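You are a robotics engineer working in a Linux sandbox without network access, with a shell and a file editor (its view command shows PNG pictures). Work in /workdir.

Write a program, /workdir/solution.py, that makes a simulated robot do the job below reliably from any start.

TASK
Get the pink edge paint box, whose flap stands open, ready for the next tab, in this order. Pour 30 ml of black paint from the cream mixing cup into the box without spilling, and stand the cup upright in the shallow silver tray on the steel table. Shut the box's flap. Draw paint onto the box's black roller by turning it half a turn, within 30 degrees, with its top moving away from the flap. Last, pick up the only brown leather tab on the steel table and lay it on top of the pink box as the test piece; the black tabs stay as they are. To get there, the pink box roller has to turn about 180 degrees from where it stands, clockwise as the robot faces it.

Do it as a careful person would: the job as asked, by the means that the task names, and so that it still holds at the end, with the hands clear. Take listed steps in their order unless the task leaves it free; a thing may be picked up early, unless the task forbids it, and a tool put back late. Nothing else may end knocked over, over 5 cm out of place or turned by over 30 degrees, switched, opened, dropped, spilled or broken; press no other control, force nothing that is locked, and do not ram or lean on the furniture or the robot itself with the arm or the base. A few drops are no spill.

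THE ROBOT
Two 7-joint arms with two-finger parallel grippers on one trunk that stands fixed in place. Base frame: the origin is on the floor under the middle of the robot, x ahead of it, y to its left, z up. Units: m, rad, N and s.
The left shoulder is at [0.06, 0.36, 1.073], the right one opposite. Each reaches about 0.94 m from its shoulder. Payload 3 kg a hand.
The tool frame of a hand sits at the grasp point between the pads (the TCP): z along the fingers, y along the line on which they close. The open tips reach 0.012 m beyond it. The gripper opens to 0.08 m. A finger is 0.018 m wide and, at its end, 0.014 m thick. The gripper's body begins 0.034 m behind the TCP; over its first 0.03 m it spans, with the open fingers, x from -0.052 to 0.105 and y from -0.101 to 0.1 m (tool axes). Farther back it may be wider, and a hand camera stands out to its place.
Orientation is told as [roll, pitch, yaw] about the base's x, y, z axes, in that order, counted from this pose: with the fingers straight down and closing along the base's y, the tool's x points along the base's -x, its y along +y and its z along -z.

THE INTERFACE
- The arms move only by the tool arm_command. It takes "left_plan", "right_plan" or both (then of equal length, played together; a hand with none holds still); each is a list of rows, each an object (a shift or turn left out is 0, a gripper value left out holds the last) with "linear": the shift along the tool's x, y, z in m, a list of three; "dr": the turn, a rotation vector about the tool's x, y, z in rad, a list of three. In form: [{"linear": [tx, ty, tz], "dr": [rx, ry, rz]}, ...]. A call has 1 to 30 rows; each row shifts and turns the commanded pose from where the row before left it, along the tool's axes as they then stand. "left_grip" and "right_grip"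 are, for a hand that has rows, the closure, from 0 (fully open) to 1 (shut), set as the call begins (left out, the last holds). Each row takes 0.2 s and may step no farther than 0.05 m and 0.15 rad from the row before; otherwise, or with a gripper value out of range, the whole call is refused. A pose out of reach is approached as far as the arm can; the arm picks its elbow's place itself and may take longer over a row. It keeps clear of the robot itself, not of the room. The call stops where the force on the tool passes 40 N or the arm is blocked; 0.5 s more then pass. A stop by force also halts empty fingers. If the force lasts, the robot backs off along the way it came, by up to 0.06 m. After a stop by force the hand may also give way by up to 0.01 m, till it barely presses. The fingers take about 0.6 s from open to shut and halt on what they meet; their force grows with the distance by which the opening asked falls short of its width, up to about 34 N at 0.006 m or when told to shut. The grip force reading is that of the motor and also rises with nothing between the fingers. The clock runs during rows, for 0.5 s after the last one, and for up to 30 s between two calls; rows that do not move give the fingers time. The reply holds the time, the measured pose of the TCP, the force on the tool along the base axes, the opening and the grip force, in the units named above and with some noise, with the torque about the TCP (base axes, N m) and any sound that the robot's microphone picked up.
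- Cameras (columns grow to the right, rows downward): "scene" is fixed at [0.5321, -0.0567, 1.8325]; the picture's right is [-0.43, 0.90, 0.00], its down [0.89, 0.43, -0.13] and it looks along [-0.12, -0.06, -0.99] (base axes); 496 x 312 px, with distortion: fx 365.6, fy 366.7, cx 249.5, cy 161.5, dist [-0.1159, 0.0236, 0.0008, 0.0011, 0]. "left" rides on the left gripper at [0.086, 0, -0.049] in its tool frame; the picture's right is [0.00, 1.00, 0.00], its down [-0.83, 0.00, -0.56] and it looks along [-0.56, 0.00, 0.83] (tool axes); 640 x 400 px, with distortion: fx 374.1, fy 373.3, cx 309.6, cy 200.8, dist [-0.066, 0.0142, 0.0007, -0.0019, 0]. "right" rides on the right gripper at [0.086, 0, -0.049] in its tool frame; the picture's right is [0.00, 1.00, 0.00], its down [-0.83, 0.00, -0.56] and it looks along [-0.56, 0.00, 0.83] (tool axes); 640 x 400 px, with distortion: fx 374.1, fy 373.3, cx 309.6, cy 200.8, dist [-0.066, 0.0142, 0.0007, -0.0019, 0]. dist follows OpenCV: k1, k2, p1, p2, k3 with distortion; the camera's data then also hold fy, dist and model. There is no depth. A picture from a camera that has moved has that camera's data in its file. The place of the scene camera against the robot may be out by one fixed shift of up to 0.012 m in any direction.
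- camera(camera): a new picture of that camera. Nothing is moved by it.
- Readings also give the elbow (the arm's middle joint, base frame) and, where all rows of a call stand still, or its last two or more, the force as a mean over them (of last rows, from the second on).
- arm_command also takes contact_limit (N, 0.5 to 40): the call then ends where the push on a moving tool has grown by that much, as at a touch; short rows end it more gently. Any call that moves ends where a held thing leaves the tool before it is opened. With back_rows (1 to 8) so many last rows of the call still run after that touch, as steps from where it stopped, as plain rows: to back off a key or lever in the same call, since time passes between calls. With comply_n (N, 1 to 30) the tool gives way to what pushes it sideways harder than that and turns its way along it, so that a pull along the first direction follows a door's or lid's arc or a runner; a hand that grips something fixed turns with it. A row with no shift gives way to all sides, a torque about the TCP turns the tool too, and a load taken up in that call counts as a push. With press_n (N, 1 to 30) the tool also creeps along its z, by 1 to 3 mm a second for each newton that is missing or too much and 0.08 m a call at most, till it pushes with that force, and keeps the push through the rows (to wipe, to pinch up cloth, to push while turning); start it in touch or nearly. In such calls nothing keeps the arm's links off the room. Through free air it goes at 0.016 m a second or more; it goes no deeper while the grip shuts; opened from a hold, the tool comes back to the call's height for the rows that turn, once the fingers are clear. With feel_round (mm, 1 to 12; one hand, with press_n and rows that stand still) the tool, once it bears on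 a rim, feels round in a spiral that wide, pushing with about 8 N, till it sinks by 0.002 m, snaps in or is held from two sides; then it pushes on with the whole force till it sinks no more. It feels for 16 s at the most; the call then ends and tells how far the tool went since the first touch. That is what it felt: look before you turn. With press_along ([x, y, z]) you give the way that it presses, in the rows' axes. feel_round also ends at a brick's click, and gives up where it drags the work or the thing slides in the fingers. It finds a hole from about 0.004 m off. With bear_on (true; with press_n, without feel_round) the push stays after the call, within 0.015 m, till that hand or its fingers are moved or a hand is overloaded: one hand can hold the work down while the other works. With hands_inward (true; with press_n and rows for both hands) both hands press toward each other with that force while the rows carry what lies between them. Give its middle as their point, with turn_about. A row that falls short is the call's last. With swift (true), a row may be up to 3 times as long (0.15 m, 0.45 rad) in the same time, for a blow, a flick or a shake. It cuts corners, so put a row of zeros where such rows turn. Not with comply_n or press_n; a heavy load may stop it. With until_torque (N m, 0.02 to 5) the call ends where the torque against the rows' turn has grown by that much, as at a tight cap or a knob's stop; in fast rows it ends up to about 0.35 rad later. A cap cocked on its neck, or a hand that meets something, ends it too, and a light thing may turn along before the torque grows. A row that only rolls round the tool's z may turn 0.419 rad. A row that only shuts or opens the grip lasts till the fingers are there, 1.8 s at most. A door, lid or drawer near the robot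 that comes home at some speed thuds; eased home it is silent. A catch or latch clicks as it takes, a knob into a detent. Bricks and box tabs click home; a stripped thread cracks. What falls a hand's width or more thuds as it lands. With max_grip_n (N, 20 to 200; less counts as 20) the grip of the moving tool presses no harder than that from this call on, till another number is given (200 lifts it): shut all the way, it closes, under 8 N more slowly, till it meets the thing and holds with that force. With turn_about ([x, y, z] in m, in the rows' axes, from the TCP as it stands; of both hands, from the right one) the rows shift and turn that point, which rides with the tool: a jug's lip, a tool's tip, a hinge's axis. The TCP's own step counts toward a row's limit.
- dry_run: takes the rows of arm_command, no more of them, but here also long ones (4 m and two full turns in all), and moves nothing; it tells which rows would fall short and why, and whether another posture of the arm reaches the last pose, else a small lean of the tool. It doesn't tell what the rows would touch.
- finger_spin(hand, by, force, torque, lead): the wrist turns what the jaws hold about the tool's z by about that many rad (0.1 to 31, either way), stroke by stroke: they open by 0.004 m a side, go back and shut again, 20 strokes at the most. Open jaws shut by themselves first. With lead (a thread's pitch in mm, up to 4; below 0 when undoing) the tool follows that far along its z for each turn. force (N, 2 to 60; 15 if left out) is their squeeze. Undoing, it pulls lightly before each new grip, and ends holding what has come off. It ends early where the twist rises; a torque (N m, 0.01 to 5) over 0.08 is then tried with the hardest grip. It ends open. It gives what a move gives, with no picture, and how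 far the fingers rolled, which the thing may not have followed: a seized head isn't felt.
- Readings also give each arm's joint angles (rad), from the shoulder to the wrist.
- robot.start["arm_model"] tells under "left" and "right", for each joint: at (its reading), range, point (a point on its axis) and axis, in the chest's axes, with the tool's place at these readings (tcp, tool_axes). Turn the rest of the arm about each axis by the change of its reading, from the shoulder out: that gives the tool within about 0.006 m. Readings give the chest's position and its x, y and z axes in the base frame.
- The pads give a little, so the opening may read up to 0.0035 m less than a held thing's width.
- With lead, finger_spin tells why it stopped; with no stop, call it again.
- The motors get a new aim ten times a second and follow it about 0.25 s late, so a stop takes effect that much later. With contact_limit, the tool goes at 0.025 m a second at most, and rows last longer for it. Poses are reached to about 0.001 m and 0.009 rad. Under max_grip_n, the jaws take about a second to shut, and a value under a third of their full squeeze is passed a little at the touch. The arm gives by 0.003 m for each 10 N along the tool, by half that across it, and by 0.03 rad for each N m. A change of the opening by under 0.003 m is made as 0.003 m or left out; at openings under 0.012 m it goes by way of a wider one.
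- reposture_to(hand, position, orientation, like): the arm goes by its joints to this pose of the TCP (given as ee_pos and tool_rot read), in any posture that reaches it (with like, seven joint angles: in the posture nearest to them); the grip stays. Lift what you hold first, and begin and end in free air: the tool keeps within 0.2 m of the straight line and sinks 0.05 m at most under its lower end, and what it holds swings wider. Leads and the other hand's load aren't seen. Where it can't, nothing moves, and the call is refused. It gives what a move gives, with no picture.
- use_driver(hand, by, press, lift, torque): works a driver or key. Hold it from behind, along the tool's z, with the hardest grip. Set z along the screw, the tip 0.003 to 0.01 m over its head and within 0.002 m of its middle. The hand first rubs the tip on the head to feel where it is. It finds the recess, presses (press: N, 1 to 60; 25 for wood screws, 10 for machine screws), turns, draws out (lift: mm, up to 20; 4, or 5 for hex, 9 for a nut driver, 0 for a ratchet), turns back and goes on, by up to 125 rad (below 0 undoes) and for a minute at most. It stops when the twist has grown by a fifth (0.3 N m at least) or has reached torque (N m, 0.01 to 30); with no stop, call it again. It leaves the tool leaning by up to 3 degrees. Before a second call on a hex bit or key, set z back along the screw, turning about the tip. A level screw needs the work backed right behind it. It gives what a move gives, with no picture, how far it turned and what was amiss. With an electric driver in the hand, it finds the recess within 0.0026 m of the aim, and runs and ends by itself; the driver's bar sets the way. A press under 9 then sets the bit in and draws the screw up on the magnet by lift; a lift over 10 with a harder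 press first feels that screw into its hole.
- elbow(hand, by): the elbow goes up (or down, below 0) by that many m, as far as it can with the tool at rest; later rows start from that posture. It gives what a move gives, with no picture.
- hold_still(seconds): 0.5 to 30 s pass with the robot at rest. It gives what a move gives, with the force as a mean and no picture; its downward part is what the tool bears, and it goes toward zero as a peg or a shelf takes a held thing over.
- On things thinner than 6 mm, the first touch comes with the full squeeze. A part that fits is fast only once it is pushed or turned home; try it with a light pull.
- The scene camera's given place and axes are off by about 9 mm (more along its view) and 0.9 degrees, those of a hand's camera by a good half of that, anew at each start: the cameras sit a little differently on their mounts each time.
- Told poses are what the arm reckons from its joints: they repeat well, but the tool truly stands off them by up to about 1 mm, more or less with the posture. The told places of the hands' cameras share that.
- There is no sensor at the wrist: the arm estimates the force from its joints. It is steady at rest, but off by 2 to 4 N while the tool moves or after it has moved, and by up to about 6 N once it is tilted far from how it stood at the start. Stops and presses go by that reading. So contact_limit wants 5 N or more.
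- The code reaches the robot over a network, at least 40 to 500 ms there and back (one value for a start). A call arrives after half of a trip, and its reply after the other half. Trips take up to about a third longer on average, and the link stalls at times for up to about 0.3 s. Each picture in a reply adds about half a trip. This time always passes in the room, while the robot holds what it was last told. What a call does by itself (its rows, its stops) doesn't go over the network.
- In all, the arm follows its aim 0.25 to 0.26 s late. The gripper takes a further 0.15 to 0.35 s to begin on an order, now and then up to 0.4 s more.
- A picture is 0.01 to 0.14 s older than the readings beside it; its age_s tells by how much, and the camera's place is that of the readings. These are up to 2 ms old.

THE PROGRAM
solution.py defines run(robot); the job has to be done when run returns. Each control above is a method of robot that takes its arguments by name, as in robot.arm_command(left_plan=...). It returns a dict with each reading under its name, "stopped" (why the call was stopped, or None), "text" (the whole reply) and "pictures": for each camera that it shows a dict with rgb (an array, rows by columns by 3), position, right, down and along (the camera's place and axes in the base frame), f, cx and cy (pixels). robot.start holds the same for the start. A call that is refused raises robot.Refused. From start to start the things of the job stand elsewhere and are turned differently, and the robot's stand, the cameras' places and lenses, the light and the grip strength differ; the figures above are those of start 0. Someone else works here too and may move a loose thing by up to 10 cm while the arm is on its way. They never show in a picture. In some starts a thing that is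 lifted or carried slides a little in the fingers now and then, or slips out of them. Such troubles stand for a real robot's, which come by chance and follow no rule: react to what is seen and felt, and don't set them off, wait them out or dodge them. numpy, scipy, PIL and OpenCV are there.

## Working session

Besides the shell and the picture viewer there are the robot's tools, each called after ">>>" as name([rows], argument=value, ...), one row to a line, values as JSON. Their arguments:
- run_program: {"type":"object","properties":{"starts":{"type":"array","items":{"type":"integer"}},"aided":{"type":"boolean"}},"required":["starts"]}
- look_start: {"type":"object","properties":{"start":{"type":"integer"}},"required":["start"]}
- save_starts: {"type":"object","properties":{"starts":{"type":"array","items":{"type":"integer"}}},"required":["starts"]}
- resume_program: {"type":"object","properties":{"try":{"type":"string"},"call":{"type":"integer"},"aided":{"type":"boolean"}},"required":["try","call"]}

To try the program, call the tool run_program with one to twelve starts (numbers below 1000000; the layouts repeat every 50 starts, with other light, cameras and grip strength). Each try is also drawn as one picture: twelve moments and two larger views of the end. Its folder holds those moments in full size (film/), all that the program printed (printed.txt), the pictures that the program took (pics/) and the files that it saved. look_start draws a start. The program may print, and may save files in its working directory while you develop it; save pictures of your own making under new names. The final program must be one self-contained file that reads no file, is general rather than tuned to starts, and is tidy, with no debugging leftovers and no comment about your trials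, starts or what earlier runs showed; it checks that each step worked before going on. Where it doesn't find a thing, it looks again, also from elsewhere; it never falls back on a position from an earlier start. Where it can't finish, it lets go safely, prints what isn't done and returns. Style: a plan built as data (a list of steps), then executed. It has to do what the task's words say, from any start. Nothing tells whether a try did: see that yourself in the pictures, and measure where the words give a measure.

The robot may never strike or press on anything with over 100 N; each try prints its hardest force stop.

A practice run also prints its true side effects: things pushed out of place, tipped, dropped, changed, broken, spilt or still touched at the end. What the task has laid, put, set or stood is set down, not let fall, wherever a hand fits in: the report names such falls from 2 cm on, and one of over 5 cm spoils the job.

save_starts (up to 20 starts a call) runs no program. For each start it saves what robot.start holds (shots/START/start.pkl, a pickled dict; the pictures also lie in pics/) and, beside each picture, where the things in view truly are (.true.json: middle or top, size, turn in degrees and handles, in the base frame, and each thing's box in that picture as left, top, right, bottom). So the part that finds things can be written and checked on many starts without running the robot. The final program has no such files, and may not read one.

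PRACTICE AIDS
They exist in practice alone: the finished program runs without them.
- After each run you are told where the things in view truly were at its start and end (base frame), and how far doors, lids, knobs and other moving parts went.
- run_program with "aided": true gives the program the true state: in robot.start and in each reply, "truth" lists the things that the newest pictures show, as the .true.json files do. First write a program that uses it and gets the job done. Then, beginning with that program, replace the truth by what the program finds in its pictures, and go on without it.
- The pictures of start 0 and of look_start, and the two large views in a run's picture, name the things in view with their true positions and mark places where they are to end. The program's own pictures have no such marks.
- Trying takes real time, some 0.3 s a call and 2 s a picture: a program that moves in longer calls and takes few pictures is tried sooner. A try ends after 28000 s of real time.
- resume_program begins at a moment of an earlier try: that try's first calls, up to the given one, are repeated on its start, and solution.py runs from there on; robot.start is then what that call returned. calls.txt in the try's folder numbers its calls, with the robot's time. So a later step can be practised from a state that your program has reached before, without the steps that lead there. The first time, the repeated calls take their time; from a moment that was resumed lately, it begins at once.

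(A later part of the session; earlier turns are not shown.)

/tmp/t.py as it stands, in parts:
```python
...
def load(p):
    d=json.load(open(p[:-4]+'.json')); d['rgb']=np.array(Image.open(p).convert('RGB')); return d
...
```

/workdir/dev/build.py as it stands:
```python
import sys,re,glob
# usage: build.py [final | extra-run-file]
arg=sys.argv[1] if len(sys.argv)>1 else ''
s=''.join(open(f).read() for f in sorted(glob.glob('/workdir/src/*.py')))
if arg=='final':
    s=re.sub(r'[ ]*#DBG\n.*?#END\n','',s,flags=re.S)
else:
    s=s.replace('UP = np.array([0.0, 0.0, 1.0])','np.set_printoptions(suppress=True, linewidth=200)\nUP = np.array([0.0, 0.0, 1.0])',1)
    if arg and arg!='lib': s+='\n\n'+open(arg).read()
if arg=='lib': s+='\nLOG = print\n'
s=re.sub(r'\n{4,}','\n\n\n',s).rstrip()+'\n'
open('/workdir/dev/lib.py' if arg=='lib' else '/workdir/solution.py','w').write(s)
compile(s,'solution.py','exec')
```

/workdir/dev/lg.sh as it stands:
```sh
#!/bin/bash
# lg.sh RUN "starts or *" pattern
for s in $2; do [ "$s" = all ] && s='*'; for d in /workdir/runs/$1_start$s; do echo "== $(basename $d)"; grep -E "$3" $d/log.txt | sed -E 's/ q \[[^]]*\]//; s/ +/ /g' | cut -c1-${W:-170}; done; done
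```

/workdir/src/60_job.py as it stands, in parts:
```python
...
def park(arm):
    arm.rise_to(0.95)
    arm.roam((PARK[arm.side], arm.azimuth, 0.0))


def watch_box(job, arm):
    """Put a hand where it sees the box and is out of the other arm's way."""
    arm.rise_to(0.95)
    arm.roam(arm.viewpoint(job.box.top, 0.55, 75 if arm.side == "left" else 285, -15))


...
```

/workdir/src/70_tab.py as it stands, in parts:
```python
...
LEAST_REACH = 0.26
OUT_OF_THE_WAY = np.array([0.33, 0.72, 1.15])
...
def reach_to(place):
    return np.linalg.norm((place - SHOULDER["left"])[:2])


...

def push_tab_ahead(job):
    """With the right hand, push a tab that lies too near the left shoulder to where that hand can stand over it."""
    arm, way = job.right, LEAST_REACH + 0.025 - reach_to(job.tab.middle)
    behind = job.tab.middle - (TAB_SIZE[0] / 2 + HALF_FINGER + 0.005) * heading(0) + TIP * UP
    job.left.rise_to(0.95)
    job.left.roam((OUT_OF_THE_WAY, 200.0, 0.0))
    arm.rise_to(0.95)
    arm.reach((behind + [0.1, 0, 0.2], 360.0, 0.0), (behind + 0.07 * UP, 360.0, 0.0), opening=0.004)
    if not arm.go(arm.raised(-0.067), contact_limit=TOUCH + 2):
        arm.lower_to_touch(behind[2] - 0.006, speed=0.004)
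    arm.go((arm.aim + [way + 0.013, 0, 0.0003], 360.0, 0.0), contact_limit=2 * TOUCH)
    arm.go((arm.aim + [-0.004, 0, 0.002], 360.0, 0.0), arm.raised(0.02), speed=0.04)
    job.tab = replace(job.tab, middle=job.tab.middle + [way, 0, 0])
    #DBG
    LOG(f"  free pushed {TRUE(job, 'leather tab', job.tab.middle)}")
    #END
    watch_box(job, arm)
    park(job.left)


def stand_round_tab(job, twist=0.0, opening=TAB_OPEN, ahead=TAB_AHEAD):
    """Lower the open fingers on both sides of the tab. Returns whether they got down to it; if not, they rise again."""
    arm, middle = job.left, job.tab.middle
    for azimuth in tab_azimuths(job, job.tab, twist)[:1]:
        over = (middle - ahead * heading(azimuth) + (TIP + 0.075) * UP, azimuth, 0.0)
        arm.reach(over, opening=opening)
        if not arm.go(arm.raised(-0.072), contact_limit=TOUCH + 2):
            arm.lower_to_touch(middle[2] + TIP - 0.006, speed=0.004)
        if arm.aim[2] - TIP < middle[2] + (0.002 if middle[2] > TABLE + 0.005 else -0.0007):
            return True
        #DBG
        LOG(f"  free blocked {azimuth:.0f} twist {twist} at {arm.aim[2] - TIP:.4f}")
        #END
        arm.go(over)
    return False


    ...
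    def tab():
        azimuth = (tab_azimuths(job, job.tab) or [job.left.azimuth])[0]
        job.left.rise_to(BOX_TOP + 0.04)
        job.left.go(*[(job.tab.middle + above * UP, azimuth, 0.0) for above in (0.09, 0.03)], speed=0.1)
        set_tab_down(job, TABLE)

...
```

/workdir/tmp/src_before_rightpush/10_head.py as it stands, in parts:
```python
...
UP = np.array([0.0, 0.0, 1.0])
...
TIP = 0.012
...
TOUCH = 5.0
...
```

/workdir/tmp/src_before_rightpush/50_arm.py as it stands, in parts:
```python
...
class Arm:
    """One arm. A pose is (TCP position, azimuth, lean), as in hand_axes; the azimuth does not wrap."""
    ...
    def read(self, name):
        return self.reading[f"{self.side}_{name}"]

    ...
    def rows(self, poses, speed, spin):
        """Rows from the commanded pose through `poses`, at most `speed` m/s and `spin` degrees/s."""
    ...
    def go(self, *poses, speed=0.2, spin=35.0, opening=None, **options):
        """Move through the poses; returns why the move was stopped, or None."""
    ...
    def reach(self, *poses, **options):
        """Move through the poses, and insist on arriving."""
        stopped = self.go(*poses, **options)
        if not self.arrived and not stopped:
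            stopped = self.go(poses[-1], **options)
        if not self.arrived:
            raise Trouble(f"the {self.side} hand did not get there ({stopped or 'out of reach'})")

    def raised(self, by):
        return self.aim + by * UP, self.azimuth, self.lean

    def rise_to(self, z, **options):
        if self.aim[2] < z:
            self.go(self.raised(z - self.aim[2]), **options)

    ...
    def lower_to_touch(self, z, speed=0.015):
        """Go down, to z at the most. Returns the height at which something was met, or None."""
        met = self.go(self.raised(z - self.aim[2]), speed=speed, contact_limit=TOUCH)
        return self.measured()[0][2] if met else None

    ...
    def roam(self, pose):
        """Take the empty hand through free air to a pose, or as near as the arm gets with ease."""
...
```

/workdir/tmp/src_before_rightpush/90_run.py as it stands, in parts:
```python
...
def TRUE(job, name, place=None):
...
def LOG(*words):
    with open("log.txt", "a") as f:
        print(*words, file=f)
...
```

```bash
cd /workdir; head -6 runs/056_start218/printed.txt | cut -c1-500; python - <<'E'
import pickle,numpy as np
d=pickle.load(open('/workdir/shots/18/start.pkl','rb'))
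print([ (k,v) for k,v in d['arm_model']['left'].items() if k!='joints'][:3])
E
```

```text
az 360.0 7 right hand would fall short: row 6 (row 6: the arm would meet the other arm; short by 0.092 m and 0.0 rad; another posture of the arm reaches the last pose)
az 330.0 7 right hand would fall short: row 6 (row 6: the arm would meet the other arm; short by 0.102 m and 0.0 rad; another posture of the arm reaches the last pose)
az 300.0 7 right hand would fall short: row 6 (row 6: the arm would meet the other arm; short by 0.091 m and 0.0 rad; another posture of the arm reaches the last pose)
az 270.0 7 right hand would fall short: row 6, 7 (row 6: the arm would meet the other arm; short by 0.102 m and 0.0 rad; no clear posture reaches the last pose from here; it does with the tool turned by [0.0, 0.262, 0.0] rad about the base axes)
low 7 every row is in reach
time: 167.4
[('at', [0.58591, 0.13003, 0.09791, 1.95355, -0.01449, 1.05889, 0.68958]), ('range', [[-2.86234, 2.86234], [-1.72788, 1.72788], [-2.86234, 2.86234], [0.10472, 3.03687], [-2.86234, 2.86234], [-0.57596, 3.12414], [-3.64774, 2.07694]]), ('point', [[0.06, 0.36, 0.0], [0.06, 0.36, 0.0], [0.0941, 0.3374, 0.3133], [0.1575, 0.2856, 0.3027], [0.4476, 0.0477, 0.1865], [0.4476, 0.0477, 0.1865], [0.5155, -0.0083, 0.0795]])]
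```

```bash
cd /workdir; cat > dev/x_why.py <<'E'

def run(robot):
    arm, left = Arm(robot, "right"), Arm(robot, "left")
    arm.azimuth = 285.0
    for place, az in (([0.33, 0.72, 1.15], 200.0), ([0.6, 0.55, 1.25], 180.0), ([0.62, 0.36, 1.28], 180.0)):
        left.roam((np.array(place), az, 0.0))
        out = []
        for y in (0.25, 0.332, 0.4):
            for x in (0.2, 0.215, 0.23, 0.245, 0.26, 0.275):
                behind = np.array([x, y, 0.762])
                poses = [(behind + d, 360.0, 0.0) for d in ([0.15, -0.12, 0.15], [0.1, 0, 0.025], [0, 0, 0.025], [0, 0, 0])]
                text = robot.dry_run(right_plan=arm.rows(poses, 0.4, 60))["text"]
                if "every row" in text:
                    out.append((y, x))
                    break
            else:
                out.append((y, text[:120]))
        print(place, np.round(left.read("joint angles"), 2), out)
E
python dev/build.py dev/x_why.py
```

```text
(no output)
```

>>> resume_program(try="055_start218", call=101)

```text
start 218: the program ran to its end; ended at 167 s after 30 calls; force stops 0; side effects: none; picture: runs/057_start218/film.png
truly, at the start (base frame, m): mixing cup middle [0.552, -0.252, 0.795], turned 5.0 degrees; edge paint box middle [0.26, -0.194, 0.788], turned -95.0 degrees; drying tray middle [0.835, -0.236, 0.758], turned 163.0 degrees; pink paint box flap middle [0.26, -0.195, 0.838], turned to 115.0 degrees (shut 0.0, open 115.0); pink box roller middle [0.258, -0.224, 0.794], turned to 0.0 degrees (shut 0.0, open 360.0); leather tab middle [0.279, 0.332, 0.751], turned 95.0 degrees; lid middle [0.82, -0.055, 0.893], turned 180.0 degrees; leather tab middle [0.581, -0.006, 0.761], turned -16.0 degrees; leather tab middle [0.552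, -0.004, 0.76], turned -21.0 degrees; leather tab middle [0.539, 0.019, 0.759], turned -7.0 degrees; leather tab middle [0.539, -0.011, 0.761], turned 20.0 degrees; leather tab middle [0.527, -0.015, 0.762], turned 18.0 degrees; leather tab middle [0.561, -0.031, 0.762], turned -12.0 degrees; leather tab middle [0.542, 0.051, 0.759], turned 30.0 degrees; leather tab middle [0.556, 0.017, 0.757], turned -5.0 degrees; leather tab middle [0.545, 0.033, 0.757], turned -15.0 degrees
truly, at the end (base frame, m): mixing cup middle [0.808, -0.241, 0.797], turned 15.0 degrees; edge paint box middle [0.261, -0.194, 0.788], turned -95.0 degrees; drying tray middle [0.835, -0.236, 0.758], turned 163.0 degrees; pink paint box flap middle [0.264, -0.152, 0.807], turned to -0.0 degrees (shut 0.0, open 115.0); leather tab middle [0.279, 0.332, 0.751], turned 95.0 degrees
truly, parts that move: pink paint box flap turns from 0 (shut) to 115 (open) degrees: 115 at the start, -0 to 115 on the way, -0 at the end; pink box roller turns from 0 (shut) to 360 (open) degrees: 0 at the start, 0 to 0 on the way, 0 at the end
[0.33, 0.72, 1.15] [-0.84 -0.35 -0.08  2.23 -0.02  1.25 -0.55] [(0.25, 0.2), (0.332, 0.215), (0.4, 'right hand would fall short: row 14, 15, 16 (row 14: the arm is stretched; short by 0.035 m and 0.0 rad; another posture')]
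[0.6, 0.55, 1.25] [-0.54  0.05  0.21  1.54 -0.02  1.55 -0.32] [(0.25, 0.2), (0.332, 0.215), (0.4, 'right hand would fall short: row 14, 16 (row 14: the arm is stretched; short by 0.035 m and 0.0 rad; another posture of ')]
[0.62, 0.36, 1.28] [-0.34  0.04  0.36  1.48 -0.02  1.62  0.01] [(0.25, 0.2), (0.332, 0.215), (0.4, 'right hand would fall short: row 14, 16 (row 14: the arm is stretched; short by 0.035 m and 0.0 rad; another posture of ')]
```

```bash
cd /workdir; python - <<'E'
p='src/70_tab.py'
s=open(p).read()
a=s.index('def push_tab_ahead'); b=s.index('def stand_round_tab')
new='''def push_tab_ahead(job):
    """With the right hand, push a tab that lies too near the left shoulder to where that hand can stand over it."""
    def poses(*offsets):
        return [(job.tab.middle + TIP * UP + offset, 360.0, 0.0) for offset in offsets]

    arm, way, behind = job.right, LEAST_REACH + 0.025 - reach_to(job.tab.middle), -0.03
    job.left.rise_to(0.95)
    job.left.roam((OUT_OF_THE_WAY, 200.0, 0.0))
    try:
        arm.reach(*poses([0.1, -0.12, 0.15], [0.04, 0, 0.025], [behind, 0, 0.025]), opening=0.004)
        if not arm.go(*poses([behind, 0, 0.003]), contact_limit=TOUCH + 2):
            arm.lower_to_touch(arm.aim[2] - 0.009, speed=0.004)
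        arm.go((arm.aim + [way + 0.013, 0, 0.0003], 360.0, 0.0), contact_limit=2 * TOUCH)
        arm.go((arm.aim + [-0.004, 0, 0.002], 360.0, 0.0), arm.raised(0.025), speed=0.04)
    finally:
        arm.go(*poses([0.1, -0.12, 0.15]))
        watch_box(job, arm)
    job.tab = replace(job.tab, middle=job.tab.middle + [way, 0, 0])
    #DBG
    LOG(f"  free pushed {TRUE(job, 'leather tab', job.tab.middle)}")
    #END
    park(job.left)


'''
s=s[:a]+new+s[b:]
open(p,'w').write(s)
E
python dev/build.py
```

```text
(no output)
```

>>> run_program(starts=[218,268,318,368])

```text
start 218: the program ran to its end; ended at 355 s after 229 calls; force stops 2, the hardest at 40 N; side effects: brown tab on the floor; brown tab was dropped, not set down; leather tab was let fall 70 cm into its place; picture: runs/058_start218/film.png
truly, at the start (base frame, m): mixing cup middle [0.552, -0.252, 0.795], turned 5.0 degrees; edge paint box middle [0.26, -0.194, 0.788], turned -95.0 degrees; drying tray middle [0.835, -0.236, 0.758], turned 163.0 degrees; pink paint box flap middle [0.26, -0.195, 0.838], turned to 115.0 degrees (shut 0.0, open 115.0); pink box roller middle [0.258, -0.224, 0.794], turned to 0.0 degrees (shut 0.0, open 360.0); leather tab middle [0.279, 0.332, 0.751], turned 95.0 degrees; lid middle [0.82, -0.055, 0.893], turned 180.0 degrees; leather tab middle [0.581, -0.006, 0.761], turned -16.0 degrees; leather tab middle [0.552, -0.004, 0.76], turned -21.0 degrees; leather tab middle [0.539, 0.019, 0.759], turned -7.0 degrees; leather tab middle [0.539, -0.011, 0.761], turned 20.0 degrees; leather tab middle [0.527, -0.015, 0.762], turned 18.0 degrees; leather tab middle [0.561, -0.031, 0.762], turned -12.0 degrees; leather tab middle [0.542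, 0.051, 0.759], turned 30.0 degrees; leather tab middle [0.556, 0.017, 0.757], turned -5.0 degrees; leather tab middle [0.545, 0.033, 0.757], turned -15.0 degrees
truly, at the end (base frame, m): mixing cup middle [0.807, -0.24, 0.797], turned 15.0 degrees; edge paint box middle [0.261, -0.194, 0.788], turned -95.0 degrees; drying tray middle [0.835, -0.236, 0.758], turned 163.0 degrees; pink paint box flap middle [0.264, -0.152, 0.807], turned to -0.0 degrees (shut 0.0, open 115.0); pink box roller middle [0.258, -0.224, 0.794], turned to 183.7 degrees (shut 0.0, open 360.0); wiping rag middle [0.336, 0.143, 0.76], its own corners [[0.257, 0.187, 0.759], [0.262, 0.091, 0.762], [0.41, 0.07, 0.757], [0.402, 0.163, 0.76]], 39% lying open; leather tab middle [0.539, 0.077, 0.758], turned -51.0 degrees; leather tab middle [0.399, 0.076, 0.751], turned -45.0 degrees
truly, parts that move: pink paint box flap turns from 0 (shut) to 115 (open) degrees: 115 at the start, -0 to 115 on the way, -0 at the end; pink box roller turns from 0 (shut) to 360 (open) degrees: 0 at the start, 0 to 184 on the way, 183.7 at the end
Poured 30.2 ml.
Turned the roller by 175 degrees.
Trying to lay the brown tab on the box: the brown tab is not to be seen.
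Trying to lay the brown tab on the box: the brown tab is not to be seen.
Trying to lay the brown tab on the box: the brown tab is not to be seen.
Trying to lay the brown tab on the box: the brown tab is not to be seen.
Trying to lay the brown tab on the box: the brown tab is not to be seen.
Not done: lay the brown tab on the box.

start 268: the program ran to its end; ended at 237 s after 132 calls; force stops 1, the hardest at 40 N; side effects: none; picture: runs/058_start268/film.png
truly, at the start (base frame, m): mixing cup middle [0.552, -0.252, 0.795], turned 5.0 degrees; edge paint box middle [0.26, -0.194, 0.788], turned -95.0 degrees; drying tray middle [0.835, -0.236, 0.758], turned 163.0 degrees; pink paint box flap middle [0.26, -0.195, 0.838], turned to 115.0 degrees (shut 0.0, open 115.0); pink box roller middle [0.258, -0.224, 0.794], turned to 0.0 degrees (shut 0.0, open 360.0); leather tab middle [0.279, 0.332, 0.751], turned 95.0 degrees; leather tab middle [0.378, -0.017, 0.761], turned 74.0 degrees; leather tab middle [0.347, 0.014, 0.753], turned -79.0 degrees; leather tab middle [0.339, 0.028, 0.751], turned -40.0 degrees; leather tab middle [0.362, -0.042, 0.761], turned -64.0 degrees; leather tab middle [0.382, 0.03, 0.754], turned 33.0 degrees; leather tab middle [0.37, 0.025, 0.752], turned 75.0 degrees; leather tab middle [0.385, -0.04, 0.763], turned 6.0 degrees; leather tab middle [0.409, 0.023, 0.757], turned 5.0 degrees; leather tab middle [0.388, -0.025, 0.759], turned -56.0 degrees; leather tab middle [0.408, 0.001, 0.758], turned -36.0 degrees
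truly, at the end (base frame, m): mixing cup middle [0.806, -0.24, 0.797], turned 15.0 degrees; edge paint box middle [0.261, -0.194, 0.788], turned -95.0 degrees; drying tray middle [0.835, -0.236, 0.758], turned 163.0 degrees; pink paint box flap middle [0.264, -0.152, 0.807], turned to -0.0 degrees (shut 0.0, open 115.0); pink box roller middle [0.258, -0.224, 0.794], turned to 182.2 degrees (shut 0.0, open 360.0); leather tab middle [0.263, -0.168, 0.809], turned -4.0 degrees; wiping rag middle [0.336, 0.143, 0.76], its own corners [[0.257, 0.187, 0.759], [0.262, 0.091, 0.762], [0.41, 0.07, 0.757], [0.402, 0.163, 0.76]], 39% lying open
truly, parts that move: pink paint box flap turns from 0 (shut) to 115 (open) degrees: 115 at the start, -0 to 115 on the way, -0 at the end; pink box roller turns from 0 (shut) to 360 (open) degrees: 0 at the start, 0 to 183.2 on the way, 182.2 at the end
Poured 28.9 ml.
Turned the roller by 174 degrees.
Done.

start 318: the program ran to its end; ended at 285 s after 183 calls; force stops 0; side effects: none; picture: runs/058_start318/film.png
truly, at the start (base frame, m): mixing cup middle [0.552, -0.252, 0.795], turned 5.0 degrees; edge paint box middle [0.26, -0.194, 0.788], turned -95.0 degrees; drying tray middle [0.835, -0.236, 0.758], turned 163.0 degrees; pink paint box flap middle [0.26, -0.195, 0.838], turned to 115.0 degrees (shut 0.0, open 115.0); pink box roller middle [0.258, -0.224, 0.794], turned to 0.0 degrees (shut 0.0, open 360.0); leather tab middle [0.279, 0.332, 0.751], turned 95.0 degrees; leather tab middle [0.419, 0.042, 0.758], turned 1.0 degrees; leather tab middle [0.409, 0.023, 0.757], turned 5.0 degrees; leather tab middle [0.416, 0.032, 0.756], turned -33.0 degrees; leather tab middle [0.445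, 0.03, 0.758], turned -39.0 degrees; leather tab middle [0.408, 0.001, 0.758], turned -36.0 degrees; leather tab middle [0.414, 0.005, 0.757], turned 11.0 degrees; leather tab middle [0.378, -0.017, 0.761], turned 74.0 degrees; leather tab middle [0.42, 0.008, 0.755], turned -1.0 degrees; leather tab middle [0.382, 0.03, 0.754], turned 33.0 degrees; leather tab middle [0.422, -0.02, 0.758], turned 38.0 degrees
truly, at the end (base frame, m): mixing cup middle [0.806, -0.242, 0.797], turned 15.0 degrees; edge paint box middle [0.261, -0.194, 0.788], turned -95.0 degrees; drying tray middle [0.835, -0.236, 0.758], turned 163.0 degrees; pink paint box flap middle [0.264, -0.152, 0.807], turned to -0.0 degrees (shut 0.0, open 115.0); pink box roller middle [0.258, -0.224, 0.794], turned to 188.6 degrees (shut 0.0, open 360.0); leather tab middle [0.263, -0.171, 0.809], turned -5.0 degrees; wiping rag middle [0.336, 0.143, 0.76], its own corners [[0.257, 0.187, 0.759], [0.262, 0.091, 0.762], [0.41, 0.07, 0.757], [0.402, 0.163, 0.76]], 39% lying open
truly, parts that move: pink paint box flap turns from 0 (shut) to 115 (open) degrees: 115 at the start, -0 to 115 on the way, -0 at the end; pink box roller turns from 0 (shut) to 360 (open) degrees: 0 at the start, 0 to 189.5 on the way, 188.6 at the end
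Poured 29.2 ml.
Turned the roller by 173 degrees.
Done.

start 368: the program ran to its end; ended at 262 s after 167 calls; force stops 0; side effects: none; picture: runs/058_start368/film.png
truly, at the start (base frame, m): mixing cup middle [0.552, -0.252, 0.795], turned 5.0 degrees; edge paint box middle [0.26, -0.194, 0.788], turned -95.0 degrees; drying tray middle [0.835, -0.236, 0.758], turned 163.0 degrees; pink paint box flap middle [0.26, -0.195, 0.838], turned to 115.0 degrees (shut 0.0, open 115.0); pink box roller middle [0.258, -0.224, 0.794], turned to 0.0 degrees (shut 0.0, open 360.0); leather tab middle [0.279, 0.332, 0.751], turned 95.0 degrees; lid middle [0.82, -0.055, 0.893], turned 180.0 degrees; leather tab middle [0.581, -0.006, 0.761], turned -16.0 degrees; leather tab middle [0.561, -0.031, 0.762], turned -12.0 degrees; leather tab middle [0.552, -0.004, 0.76], turned -21.0 degrees; leather tab middle [0.539, -0.011, 0.761], turned 20.0 degrees; leather tab middle [0.576, -0.023, 0.759], turned -15.0 degrees; leather tab middle [0.527, -0.015, 0.762], turned 18.0 degrees; leather tab middle [0.585, 0.002, 0.757], turned -8.0 degrees; leather tab middle [0.539, 0.019, 0.759], turned -7.0 degrees; leather tab middle [0.556, 0.017, 0.757], turned -5.0 degrees
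truly, at the end (base frame, m): mixing cup middle [0.807, -0.241, 0.797], turned 15.0 degrees; edge paint box middle [0.261, -0.194, 0.788], turned -95.0 degrees; drying tray middle [0.835, -0.236, 0.758], turned 163.0 degrees; pink paint box flap middle [0.265, -0.152, 0.807], turned to -0.0 degrees (shut 0.0, open 115.0); pink box roller middle [0.259, -0.224, 0.794], turned to 178.0 degrees (shut 0.0, open 360.0); leather tab middle [0.265, -0.167, 0.809], turned -4.0 degrees; wiping rag middle [0.336, 0.143, 0.76], its own corners [[0.257, 0.187, 0.759], [0.262, 0.091, 0.762], [0.41, 0.07, 0.757], [0.402, 0.163, 0.76]], 39% lying open
truly, parts that move: pink paint box flap turns from 0 (shut) to 115 (open) degrees: 115 at the start, -0 to 115 on the way, -0 at the end; pink box roller turns from 0 (shut) to 360 (open) degrees: 0 at the start, 0 to 179.3 on the way, 178 at the end
Poured 30.8 ml.
Turned the roller by 172 degrees.
Done.
```

```bash
cd /workdir; sed -n '/STEP lay/,$p' runs/058_start218/log.txt | grep -v "tabs \[" | sed -E 's/ +/ /g' | cut -c1-210 | head -75
```

```text
STEP lay the brown tab on the box
l t=221.6 [0.3803 0.1608 1.0655] az 170 ln 30.0 err [-0.1 -0.2 0.3] 0.4 F [-0.5, -2.4, -2.9] op 0.0 q [-0.2 -0.24 0.63 2.26 0.25 1.6 0.15] 
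l t=223.8 [0.3082 0.329 0.8704] az 180 ln 20.0 err [-0.5 1.3 0.4] 0.3 F [-0.7, -2.6, -0.3] op 0.0 q [-0.34 -0.32 0.5 2.95 0.26 0.85 -0.09] 
 tab [0.2797 0.3329 0.752 ] 96 
l t=224.8 [0.308 0.3295 0.95 ] az 180 ln 20.0 err [-0.2 0.5 0. ] 0.2 F [-1.7, -0.8, -1.5] op 0.0 q [-0.32 -0.6 0.45 2.89 0.28 1.18 -0.13] 
l t=227.6 [0.33 0.72 1.15] az 200 ln 0.0 err [ 0.7 -1.4 2.7] 0.3 F [1.4, -2.1, -0.3] op 0.0 q [-0.78 -0.35 -0.13 2.22 -0.05 1.26 -0.54] 
r t=233.8 [0.2497 0.3329 0.789 ] az 360 ln 0.0 err [-1.2 -0.8 -0.6] 0.1 F [-0.9, -2.3, -1.5] op 0.0031 q [ 0.73 1.11 0.79 1.4 -0.86 0.99 -1.42] 
r t=235.2 [0.2497 0.3329 0.767 ] az 360 ln 0.0 err [-0.2 -0.3 0. ] 0.2 F [-1.4, -0.4, -0.4] op 0.0031 q [ 0.74 1.15 0.77 1.38 -0.87 0.97 -1.42] 
r t=237.7 [0.2496 0.3328 0.758 ] az 360 ln 0.0 err [-0.5 -0.3 4.4] 0.2 F [-1.8, -0.7, 0.1] op 0.0031 q [ 0.75 1.16 0.76 1.37 -0.88 0.96 -1.42] MISS stopped in row 10 (right hand): the force on the tool changed 
r t=241.3 [0.3257 0.3325 0.7627] az 360 ln 0.0 err [-0. 0.3 -0.4] 0.2 F [-1.4, -3.7, 0.0] op 0.0031 q [ 0.72 1.21 0.74 1.23 -0.85 1.01 -1.57] 
r t=242.7 [0.3257 0.3326 0.7875] az 360 ln 0.0 err [-0.3 0.5 -0.1] 0.2 F [0.8, -2.3, 0.1] op 0.0031 q [ 0.7 1.17 0.76 1.25 -0.83 1.03 -1.57] 
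r t=244.2 [0.3797 0.2129 0.914 ] az 360 ln 0.0 err [ 0.1 -0.1 0.2] 0.4 F [0.3, -2.5, 0.0] op 0.0031 q [ 0.26 0.76 0.96 1.75 -0.73 1.02 -1.65] 
r t=245.0 [0.3797 0.2128 0.95 ] az 360 ln 0.0 err [ 1. -0.1 0.1] 0.1 F [0.2, -2.4, -1.4] op 0.0031 q [ 0.24 0.72 1. 1.73 -0.68 1.08 -1.68] 
r t=249.3 [ 0.3439 -0.5054 1.1422] az 285 ln -15.0 err [1.8 0.4 1.3] 0.2 F [0.6, -1.6, -1.7] op 0.0031 q [-2.31 1.31 2.26 2.4 -0.61 1.79 -1.51] 
 free pushed 
l t=252.1 [0.45 0.33 1.12] az 200 ln 0.0 err [-0.7 -0.6 -0.7] 0.6 F [0.3, -1.4, 0.6] op 0.0 q [-0.46 -0.58 0.47 2.45 0.26 1.24 0.2 ] 
l t=254.1 [0.3582 0.3344 0.8704] az 186 ln 20.0 err [ 0.1 -0.5 0.1] 0.2 F [0.3, -1.7, 0.2] op 0.0 q [-0.45 -0.17 0.54 2.8 0.2 0.84 0.01] 
 tab [0.3439 0.3322 0.752 ] 92 
l t=255.7 [0.3479 0.3323 0.839 ] az 182 ln 0.0 err [ 0.3 -0.1 0. ] 0.4 F [1.5, -1.1, 0.2] op 0.0421 q [-0.7 -0.25 1.03 3.03 0.74 0.32 -0.36] 
l t=260.2 [0.348 0.3323 0.767 ] az 182 ln 0.0 err [-0.2 0.1 -0.1] 0.2 F [-0.2, -1.2, -0.7] op 0.0421 q [-1.5 -0.67 2.05 2.83 1.63 0.59 -0.96] 
l t=262.7 [0.3479 0.3323 0.758 ] az 182 ln 0.0 err [-0.6 0.3 4.7] 0.3 F [0.5, -1.4, -1.0] op 0.0421 q [-1.52 -0.69 2.07 2.83 1.66 0.6 -0.98] MISS stopped in row 10 (left hand): the force on the tool passed its 
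l t=263.4 [0.3473 0.3326 0.7628] az 182 ln 0.1 err [-0.1 0.3 -0.4] 0.1 F [0.3, -2.3, 0.1] op 0.0421 q [-1.52 -0.69 2.07 2.83 1.66 0.6 -0.98] 
l t=265.5 [0.3473 0.3327 0.7626] az 182 ln 0.1 err [-0.1 0.1 -0.2] 0.1 F [0.9, -1.9, -0.8] op 0.0301 q [-1.52 -0.69 2.07 2.83 1.66 0.6 -0.98] 
l t=266.4 [0.3472 0.3328 0.7735] az 182 ln 0.1 err [-0. -0.3 -0. ] 0.1 F [0.9, -1.0, -2.0] op 0.0301 q [-1.47 -0.65 2.01 2.85 1.6 0.58 -0.94] 
 pinch tips 0.7508 aside 0.0 lying 0.4 ends [1.6 2. ] opening 0.0301 
l t=267.9 [0.3472 0.3327 0.7635] az 182 ln 0.1 err [0.6 0.2 0.2] 0.1 F [0.7, -1.3, -0.7] op 0.0301 q [-1.51 -0.69 2.06 2.83 1.65 0.6 -0.98] 
l t=269.4 [0.3475 0.3328 0.7636] az 182 ln 0.1 err [0.1 0. 0.2] 0.4 F [0.8, -1.7, -0.6] op 0.0421 q [-1.51 -0.69 2.07 2.83 1.66 0.59 -0.98] 
l t=270.2 [0.3473 0.3316 0.7628] az 182 ln 0.1 err [-0. -0.2 -0.2] 0.1 F [0.4, -0.9, -0.3] op 0.0421 q [-1.51 -0.69 2.07 2.83 1.66 0.6 -0.97] 
l t=272.3 [0.3473 0.3315 0.7627] az 182 ln 0.1 err [-0. -0.2 -0.1] 0.1 F [0.4, -0.9, -0.3] op 0.0295 q [-1.51 -0.69 2.07 2.83 1.66 0.6 -0.97] 
l t=273.2 [0.3473 0.3314 0.7737] az 182 ln 0.1 err [ 0.1 -0.1 -0.8] 0.1 F [0.8, -1.9, -1.9] op 0.0295 q [-1.47 -0.65 2.01 2.84 1.6 0.58 -0.94] 
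 pinch tips 0.7508 aside 0.001 lying 0.1 ends [2.5 8.1] opening 0.0295 
l t=274.7 [0.3473 0.3314 0.7635] az 182 ln 0.1 err [ 0.1 0.2 -0.2] 0.1 F [0.6, -2.6, 0.8] op 0.0295 q [-1.51 -0.69 2.06 2.83 1.65 0.6 -0.97] 
l t=276.2 [0.3474 0.3315 0.7634] az 182 ln 0.1 err [ 0.2 -0.1 -0. ] 0.3 F [0.9, -2.9, 0.3] op 0.0416 q [-1.51 -0.69 2.07 2.83 1.66 0.59 -0.97] 
l t=277.0 [0.3473 0.3336 0.7628] az 182 ln 0.1 err [0.2 0.1 0.9] 0.3 F [0.8, -3.1, -0.2] op 0.0416 q [-1.51 -0.69 2.06 2.83 1.66 0.6 -0.98] 
l t=278.0 [0.3474 0.3336 0.7632] az 182 ln 0.1 err [ 0. -0.7 -0.7] 0.2 F [0.3, -2.2, -0.6] op 0.038 q [-1.51 -0.69 2.07 2.83 1.66 0.6 -0.98] MISS stopped in row 2 (left hand): the force on the tool passed its l
l t=278.9 [0.3474 0.3329 0.7735] az 181 ln 0.0 err [-0.3 0.4 -0.1] 0.1 F [0.7, -0.7, -1.6] op 0.038 q [-1.47 -0.66 2.01 2.85 1.6 0.58 -0.95] 
 pinch aside -0.001 MISSED opening 0.038 
l t=280.7 [0.3473 0.3331 0.7735] az 181 ln 0.0 err [-0.3 0. -0.2] 0.1 F [0.7, -1.1, -1.3] op 0.0419 q [-1.47 -0.66 2.01 2.85 1.61 0.58 -0.95] 
l t=281.6 [0.3472 0.3331 0.832 ] az 181 ln 0.0 err [ 0.2 0.4 -0.7] 0.3 F [0.2, 0.3, -0.5] op 0.0419 q [-1.07 -0.58 1.54 2.95 1.27 0.61 -0.71] 
l t=282.8 [0.3589 0.3327 0.8704] az 182 ln 20.0 err [-0.9 0.3 0.3] 0.4 F [0.2, -1.5, 0.3] op 0.0419 q [-1.22 -0.66 1.44 2.75 0.79 1.09 -0.51] 
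l t=283.8 [0.3585 0.3328 0.9 ] az 182 ln 20.0 err [ 0.2 -0.4 0.5] 0.4 F [-0.5, -2.5, -0.2] op 0.0419 q [-1.13 -0.71 1.31 2.74 0.74 1.19 -0.48] 
l t=285.4 [0.3803 0.3286 1.0655] az 170 ln 30.0 err [0.3 0.9 0.5] 0.4 F [-1.8, -1.4, -1.0] op 0.0419 q [-1.09 -0.76 1.04 2.38 0.38 1.71 -0.58] 
l t=287.1 [0.3803 0.1608 1.0655] az 170 ln 30.0 err [ 0.3 0.1 -0.2] 0.4 F [1.3, -2.0, -0.2] op 0.0419 q [-1. -0.79 1.23 2.2 0.61 1.84 -0.29] 
l t=289.2 [ 0.3803 -0.0792 1.0655] az 170 ln 30.0 err [ 0.8 -0.3 0.5] 0.3 F [1.1, -1.3, -0.6] op 0.0419 q [-1.25 -0.82 1.66 1.66 0.91 1.96 0.16] 
l t=291.5 [0.5811 0.1608 1.0655] az 170 ln 30.0 err [ 0.3 0.7 -1.3] 0.5 F [0.5, -3.6, -1.4] op 0.0419 q [-1.9 -0.87 1.78 1.47 0.69 1.99 -0.32] 
l t=293.4 [ 0.5408 -0.051 1.0655] az 170 ln 30.0 err [ 0.2 -0. -0.3] 0.3 F [0.6, -1.5, -1.8] op 0.0419 q [-1.89 -0.96 1.94 1.08 0.93 2.1 0.13] 
STEP lay the brown tab on the box
l t=296.6 [0.3589 0.3327 0.8704] az 182 ln 20.0 err [-0.2 -0.2 -1.4] 0.6 F [0.8, -1.6, 1.4] op 0.0419 q [-1.28 -0.88 1.51 2.72 0.95 1.26 -0.63] 
l t=297.4 [0.3588 0.3326 0.9 ] az 182 ln 20.0 err [-0.5 -0.3 -0.4] 0.5 F [-0.4, -1.2, -0.9] op 0.0419 q [-1.2 -0.92 1.38 2.72 0.9 1.33 -0.61] 
l t=299.0 [0.3803 0.3286 1.0655] az 170 ln 30.0 err [ 0.3 -0.9 -0.2] 0.2 F [-1.3, -1.2, -0.4] op 0.0419 q [-1.2 -0.89 1.1 2.37 0.46 1.78 -0.68] 
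l t=300.7 [0.3803 0.1608 1.0655] az 170 ln 30.0 err [-0.1 -0.5 -0.8] 0.1 F [-1.0, -2.2, -1.4] op 0.0419 q [-1.08 -0.95 1.24 2.19 0.69 1.94 -0.39] 
l t=302.8 [ 0.3803 -0.0792 1.0655] az 170 ln 30.0 err [-0.5 -1.2 -0.6] 0.1 F [-0.3, -1.9, -1.2] op 0.0419 q [-1.24 -0.96 1.56 1.65 1.01 2.06 0.1 ] 
l t=305.1 [0.5811 0.1608 1.0655] az 170 ln 30.0 err [ 0.8 -0.5 -0. ] 0.3 F [-1.4, -2.7, -0.3] op 0.0419 q [-1.88 -0.97 1.67 1.45 0.78 2.05 -0.37] 
l t=307.0 [ 0.5408 -0.051 1.0655] az 170 ln 30.0 err [-0.9 -0.3 -1.2] 0.2 F [-0.7, -2.7, -1.2] op 0.0419 q [-1.87 -1.02 1.84 1.07 1.01 2.14 0.1 ] 
STEP lay the brown tab on the box
l t=310.9 [0.3589 0.3327 0.8704] az 182 ln 20.0 err [ 1.4 -0.3 -0. ] 0.1 F [-0.7, -2.5, 0.1] op 0.0419 q [-1.3 -1.08 1.52 2.7 1.06 1.41 -0.71] 
l t=312.5 [0.3594 0.3326 0.9 ] az 182 ln 20.0 err [ 0.2 0.6 -0.5] 0.2 F [-0.4, -2.9, -0.1] op 0.0419 q [-1.25 -1.09 1.42 2.7 0.99 1.47 -0.7 ] 
l t=314.0 [0.3803 0.3286 1.0655] az 170 ln 30.0 err [-0.1 0.6 -0.5] 0.5 F [-0.7, -2.8, -1.6] op 0.0419 q [-1.28 -1.03 1.13 2.36 0.53 1.83 -0.79] 
l t=315.7 [0.3803 0.1608 1.0655] az 170 ln 30.0 err [-0.5 -0.1 -0.1] 0.2 F [-0.7, -1.8, 0.3] op 0.0419 q [-1.14 -1.09 1.23 2.17 0.75 2.03 -0.48] 
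l t=317.7 [ 0.3803 -0.0792 1.0655] az 170 ln 30.0 err [-0.1 -0.4 0.3] 0.5 F [-1.2, -2.4, 0.1] op 0.0419 q [-1.26 -1.09 1.47 1.63 1.1 2.16 0.05] 
l t=320.0 [0.5811 0.1608 1.0655] az 170 ln 30.0 err [-0.4 -1. -0.2] 0.4 F [-1.6, -2.1, 0.3] op 0.0419 q [-1.87 -1.07 1.58 1.45 0.87 2.11 -0.43] 
l t=321.9 [ 0.5408 -0.051 1.0655] az 170 ln 30.0 err [-0.3 -0.2 -1.1] 0.3 F [0.5, -1.4, -0.7] op 0.0419 q [-1.85 -1.09 1.72 1.06 1.11 2.2 0.07] 
STEP lay the brown tab on the box
l t=325.2 [0.3589 0.3327 0.8704] az 182 ln 20.0 err [-0.8 -0.4 -0.3] 0.3 F [-0.3, -1.6, -1.2] op 0.0419 q [-1.31 -1.25 1.53 2.69 1.15 1.56 -0.77] 
l t=326.0 [0.3586 0.3325 0.9 ] az 182 ln 20.0 err [ 0. 0.1 -0.3] 0.2 F [0.3, -0.3, -0.8] op 0.0419 q [-1.28 -1.26 1.44 2.68 1.07 1.6 -0.76] 
l t=327.7 [0.3803 0.3286 1.0655] az 170 ln 30.0 err [-0.1 0.2 -0.2] 0.1 F [-0.3, -2.8, 0.1] op 0.0419 q [-1.36 -1.16 1.14 2.35 0.59 1.91 -0.89] 
l t=329.4 [0.3803 0.1608 1.0655] az 170 ln 30.0 err [-1.3 -1.3 -0.8] 0.3 F [-0.6, -1.9, 0.7] op 0.0419 q [-1.19 -1.22 1.21 2.16 0.81 2.12 -0.56] 
l t=331.4 [ 0.3803 -0.0792 1.0655] az 170 ln 30.0 err [-0.7 0.3 0.1] 0.3 F [-0.7, -1.6, 0.1] op 0.0419 q [-1.27 -1.2 1.39 1.62 1.19 2.25 0.01] 
l t=334.5 [0.5811 0.1608 1.0655] az 170 ln 30.0 err [-0.7 -1.6 -0.4] 0.2 F [-0.3, -2.1, -0.7] op 0.0419 q [-1.87 -1.17 1.48 1.44 0.95 2.18 -0.48] 
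l t=337.2 [ 0.5408 -0.051 1.0655] az 170 ln 30.0 err [ 0.4 -0. 0.5] 0.2 F [0.1, -2.0, -1.3] op 0.0419 q [-1.86 -1.15 1.63 1.05 1.2 2.25 0.05] 
STEP lay the brown tab on the box
l t=340.3 [0.3589 0.3327 0.8704] az 182 ln 20.0 err [-0.7 0.9 -0.1] 0.3 F [0.6, -2.6, 1.1] op 0.0419 q [-1.31 -1.42 1.54 2.68 1.22 1.69 -0.82] 
l t=341.1 [0.3586 0.333 0.9 ] az 182 ln 20.0 err [0.1 0.1 0. ] 0.3 F [-0.3, -2.6, 0.3] op 0.0419 q [-1.3 -1.42 1.45 2.67 1.14 1.73 -0.82] 
l t=342.9 [0.3803 0.3286 1.0655] az 170 ln 30.0 err [ 0.8 -0.3 0.3] 0.5 F [-1.3, -2.6, -0.4] op 0.0419 q [-1.42 -1.28 1.14 2.33 0.64 1.98 -0.97] 
l t=344.6 [0.3803 0.1608 1.0655] az 170 ln 30.0 err [-0.4 -0.2 -0.4] 0.3 F [-0.2, -0.8, -0.9] op 0.0419 q [-1.25 -1.34 1.18 2.14 0.85 2.21 -0.64] 
```

```bash
cd /workdir; W=200 dev/lg.sh 058 "268 318 368" "MISS None|at 40 N|UNWIND|pinch"
```

```text
== 058_start268
l t=213.7 [0.3526 0.3312 0.758 ] az 180 ln 0.0 err [-0.1 -0.2 4.3] 0.2 F [-0.4, -0.6, -0.2] op 0.0419 MISS stopped in row 9 (left hand): the force on the tool passed its limit at 40 N (the readings
 pinch tips 0.7504 aside 0.0 lying -0.1 ends [2.7 3.4] opening 0.0304 
== 058_start318
 pinch tips 0.7504 aside 0.0 lying -1.0 ends [0.6 4.4] opening 0.0303 
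 pinch tips 0.7504 aside 0.001 lying -1.0 ends [1.3 6. ] opening 0.03 
 pinch tips 0.7504 aside -0.001 lying -1.0 ends [1.5 2.7] opening 0.0303 
 pinch tips 0.7504 aside 0.0 lying -1.0 ends [-0.2 4.5] opening 0.0303 
 pinch tips 0.7506 aside 0.0 lying -1.0 ends [1.4 4.5] opening 0.0303 
 pinch tips 0.7506 aside 0.001 lying -1.0 ends [1.6 8.7] opening 0.03 
 pinch tips 0.7506 aside -0.001 lying -1.0 ends [2.7 3.9] opening 0.0303 
== 058_start368
 pinch tips 0.7505 aside 0.0 lying 0.3 ends [2.2 9.4] opening 0.0297 
 pinch tips 0.7505 aside 0.001 lying -0.6 ends [2.7 8.5] opening 0.0297 
 pinch tips 0.7505 aside -0.001 lying -1.0 ends [4. 7.5] opening 0.0301 
 pinch tips 0.7505 aside 0.0 lying -0.1 ends [2.2 6.2] opening 0.0301 
 pinch tips 0.7507 aside 0.0 lying -0.4 ends [4.3 5. ] opening 0.0301 
```

```bash
cd /workdir; awk '$2>255 && $2<284' runs/058_start218/calls.txt | grep camera | tr '\n' ';'; echo; ls runs/058_start218/pics | grep left.png | tr '\n' ' '; echo; grep -H "passed its limit at 40" runs/0{38,41,43,55,58,52,53}_start*/log.txt | sed -E 's/runs\///; s/\/log.txt:/ /; s/ +/ /g; s/MISS stopped in (row [0-9]+).*/\1/; s/ F \[[^]]*\]//' | cut -c1-190
```

```text
144 263.5 s camera;147 266.5 s camera;151 270.2 s camera;154 273.3 s camera;158 277.1 s camera;164 282.9 s camera;
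000_left.png 004_left.png 006_left.png 009_left.png 011_left.png 042_left.png 056_left.png 068_left.png 080_left.png 091_left.png 117_left.png 122_left.png 124_left.png 148_left.png 151_left.png 153_left.png 168_left.png 174_left.png 177_left.png 181_left.png 184_left.png 189_left.png 195_left.png 198_left.png 200_left.png 202_left.png 204_left.png 207_left.png 209_left.png 212_left.png 214_left.png 216_left.png 218_left.png 221_left.png 223_left.png 226_left.png 228_left.png 230_left.png 232_left.png 234_left.png 237_left.png 240_left.png 242_left.png 244_left.png 246_left.png 248_left.png 250_left.png 254_left.png 256_left.png 258_left.png 260_left.png 262_left.png 
041_start75 l t=374.1 [0.5128 0.225 0.7626] az 70 ln -0.2 err [-0.5 0.6 -0. ] 0.3 op 0.0373 q [ 0.02 0.46 0.21 2.44 -0.36 0.27 -1.36] row 3
041_start79 l t=394.5 [0.5055 0.2962 0.7626] az 59 ln -0.0 err [-0.6 0.5 1.6] 0.3 op 0.028 q [-0.2 0.43 0.26 2.51 -0.47 0.23 -1.62] row 3
041_start83 l t=199.6 [0.3393 0.2734 0.758 ] az 182 ln 0.0 err [-0. 0.6 4.2] 0.3 op 0.0421 q [-1.36 -0.65 2.1 2.82 1.64 0.55 -0.77] row 8
058_start218 l t=262.7 [0.3479 0.3323 0.758 ] az 182 ln 0.0 err [-0.6 0.3 4.7] 0.3 op 0.0421 q [-1.52 -0.69 2.07 2.83 1.66 0.6 -0.98] row 10
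058_start218 l t=278.0 [0.3474 0.3336 0.7632] az 182 ln 0.1 err [ 0. -0.7 -0.7] 0.2 op 0.038 q [-1.51 -0.69 2.07 2.83 1.66 0.6 -0.98] row 2
058_start268 l t=213.7 [0.3526 0.3312 0.758 ] az 180 ln 0.0 err [-0.1 -0.2 4.3] 0.2 op 0.0419 q [-1.54 -0.68 2.08 2.81 1.65 0.58 -1. ] row 9
052_start168 l t=89.1 [0.3484 0.3308 0.758 ] az 175 ln 0.0 err [-0.9 0.5 4.5] 0.2 op 0.0421 q [-1.41 -0.82 2.01 2.83 1.7 0.73 -1.07] row 9
```

```bash
cd /workdir; python - <<'E'
import cv2,numpy as np
ims=[]
for n in (174,177,181,184,189):
    im=cv2.imread(f'runs/058_start218/pics/{n}_left.png')[230:400,190:440]
    im=cv2.resize(im,None,fx=2,fy=2,interpolation=cv2.INTER_CUBIC); cv2.putText(im,str(n),(5,20),0,.7,(0,255,255),2); ims.append(im)
im=cv2.resize(cv2.imread('runs/058_start218/pics/195_left.png'),(500,340)); ims.append(im)
cv2.imwrite('tmp/m.png',np.vstack([np.hstack(ims[:3]),np.hstack(ims[3:])]))
E
echo "touch-downs of the left hand at the table, by posture:"; grep -h -E "^l t=.* 0\.75[0-9]* *\] az .*MISS stopped" runs/0{38,41,43,55,58,52,53}_start*/log.txt | python -c "
import sys,re,numpy as np
n={}
for l in sys.stdin:
    q=np.array(re.search(r'q \[([^]]*)\]',l).group(1).split(),float)
    k=('twisted' if abs(q[4])>1.1 else 'plain','40N' if 'at 40 N' in l else 'soft'); n[k]=n.get(k,0)+1
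print(n)"
```

```text
touch-downs of the left hand at the table, by posture:
{('plain', 'soft'): 127, ('twisted', 'soft'): 11, ('twisted', '40N'): 4}
```

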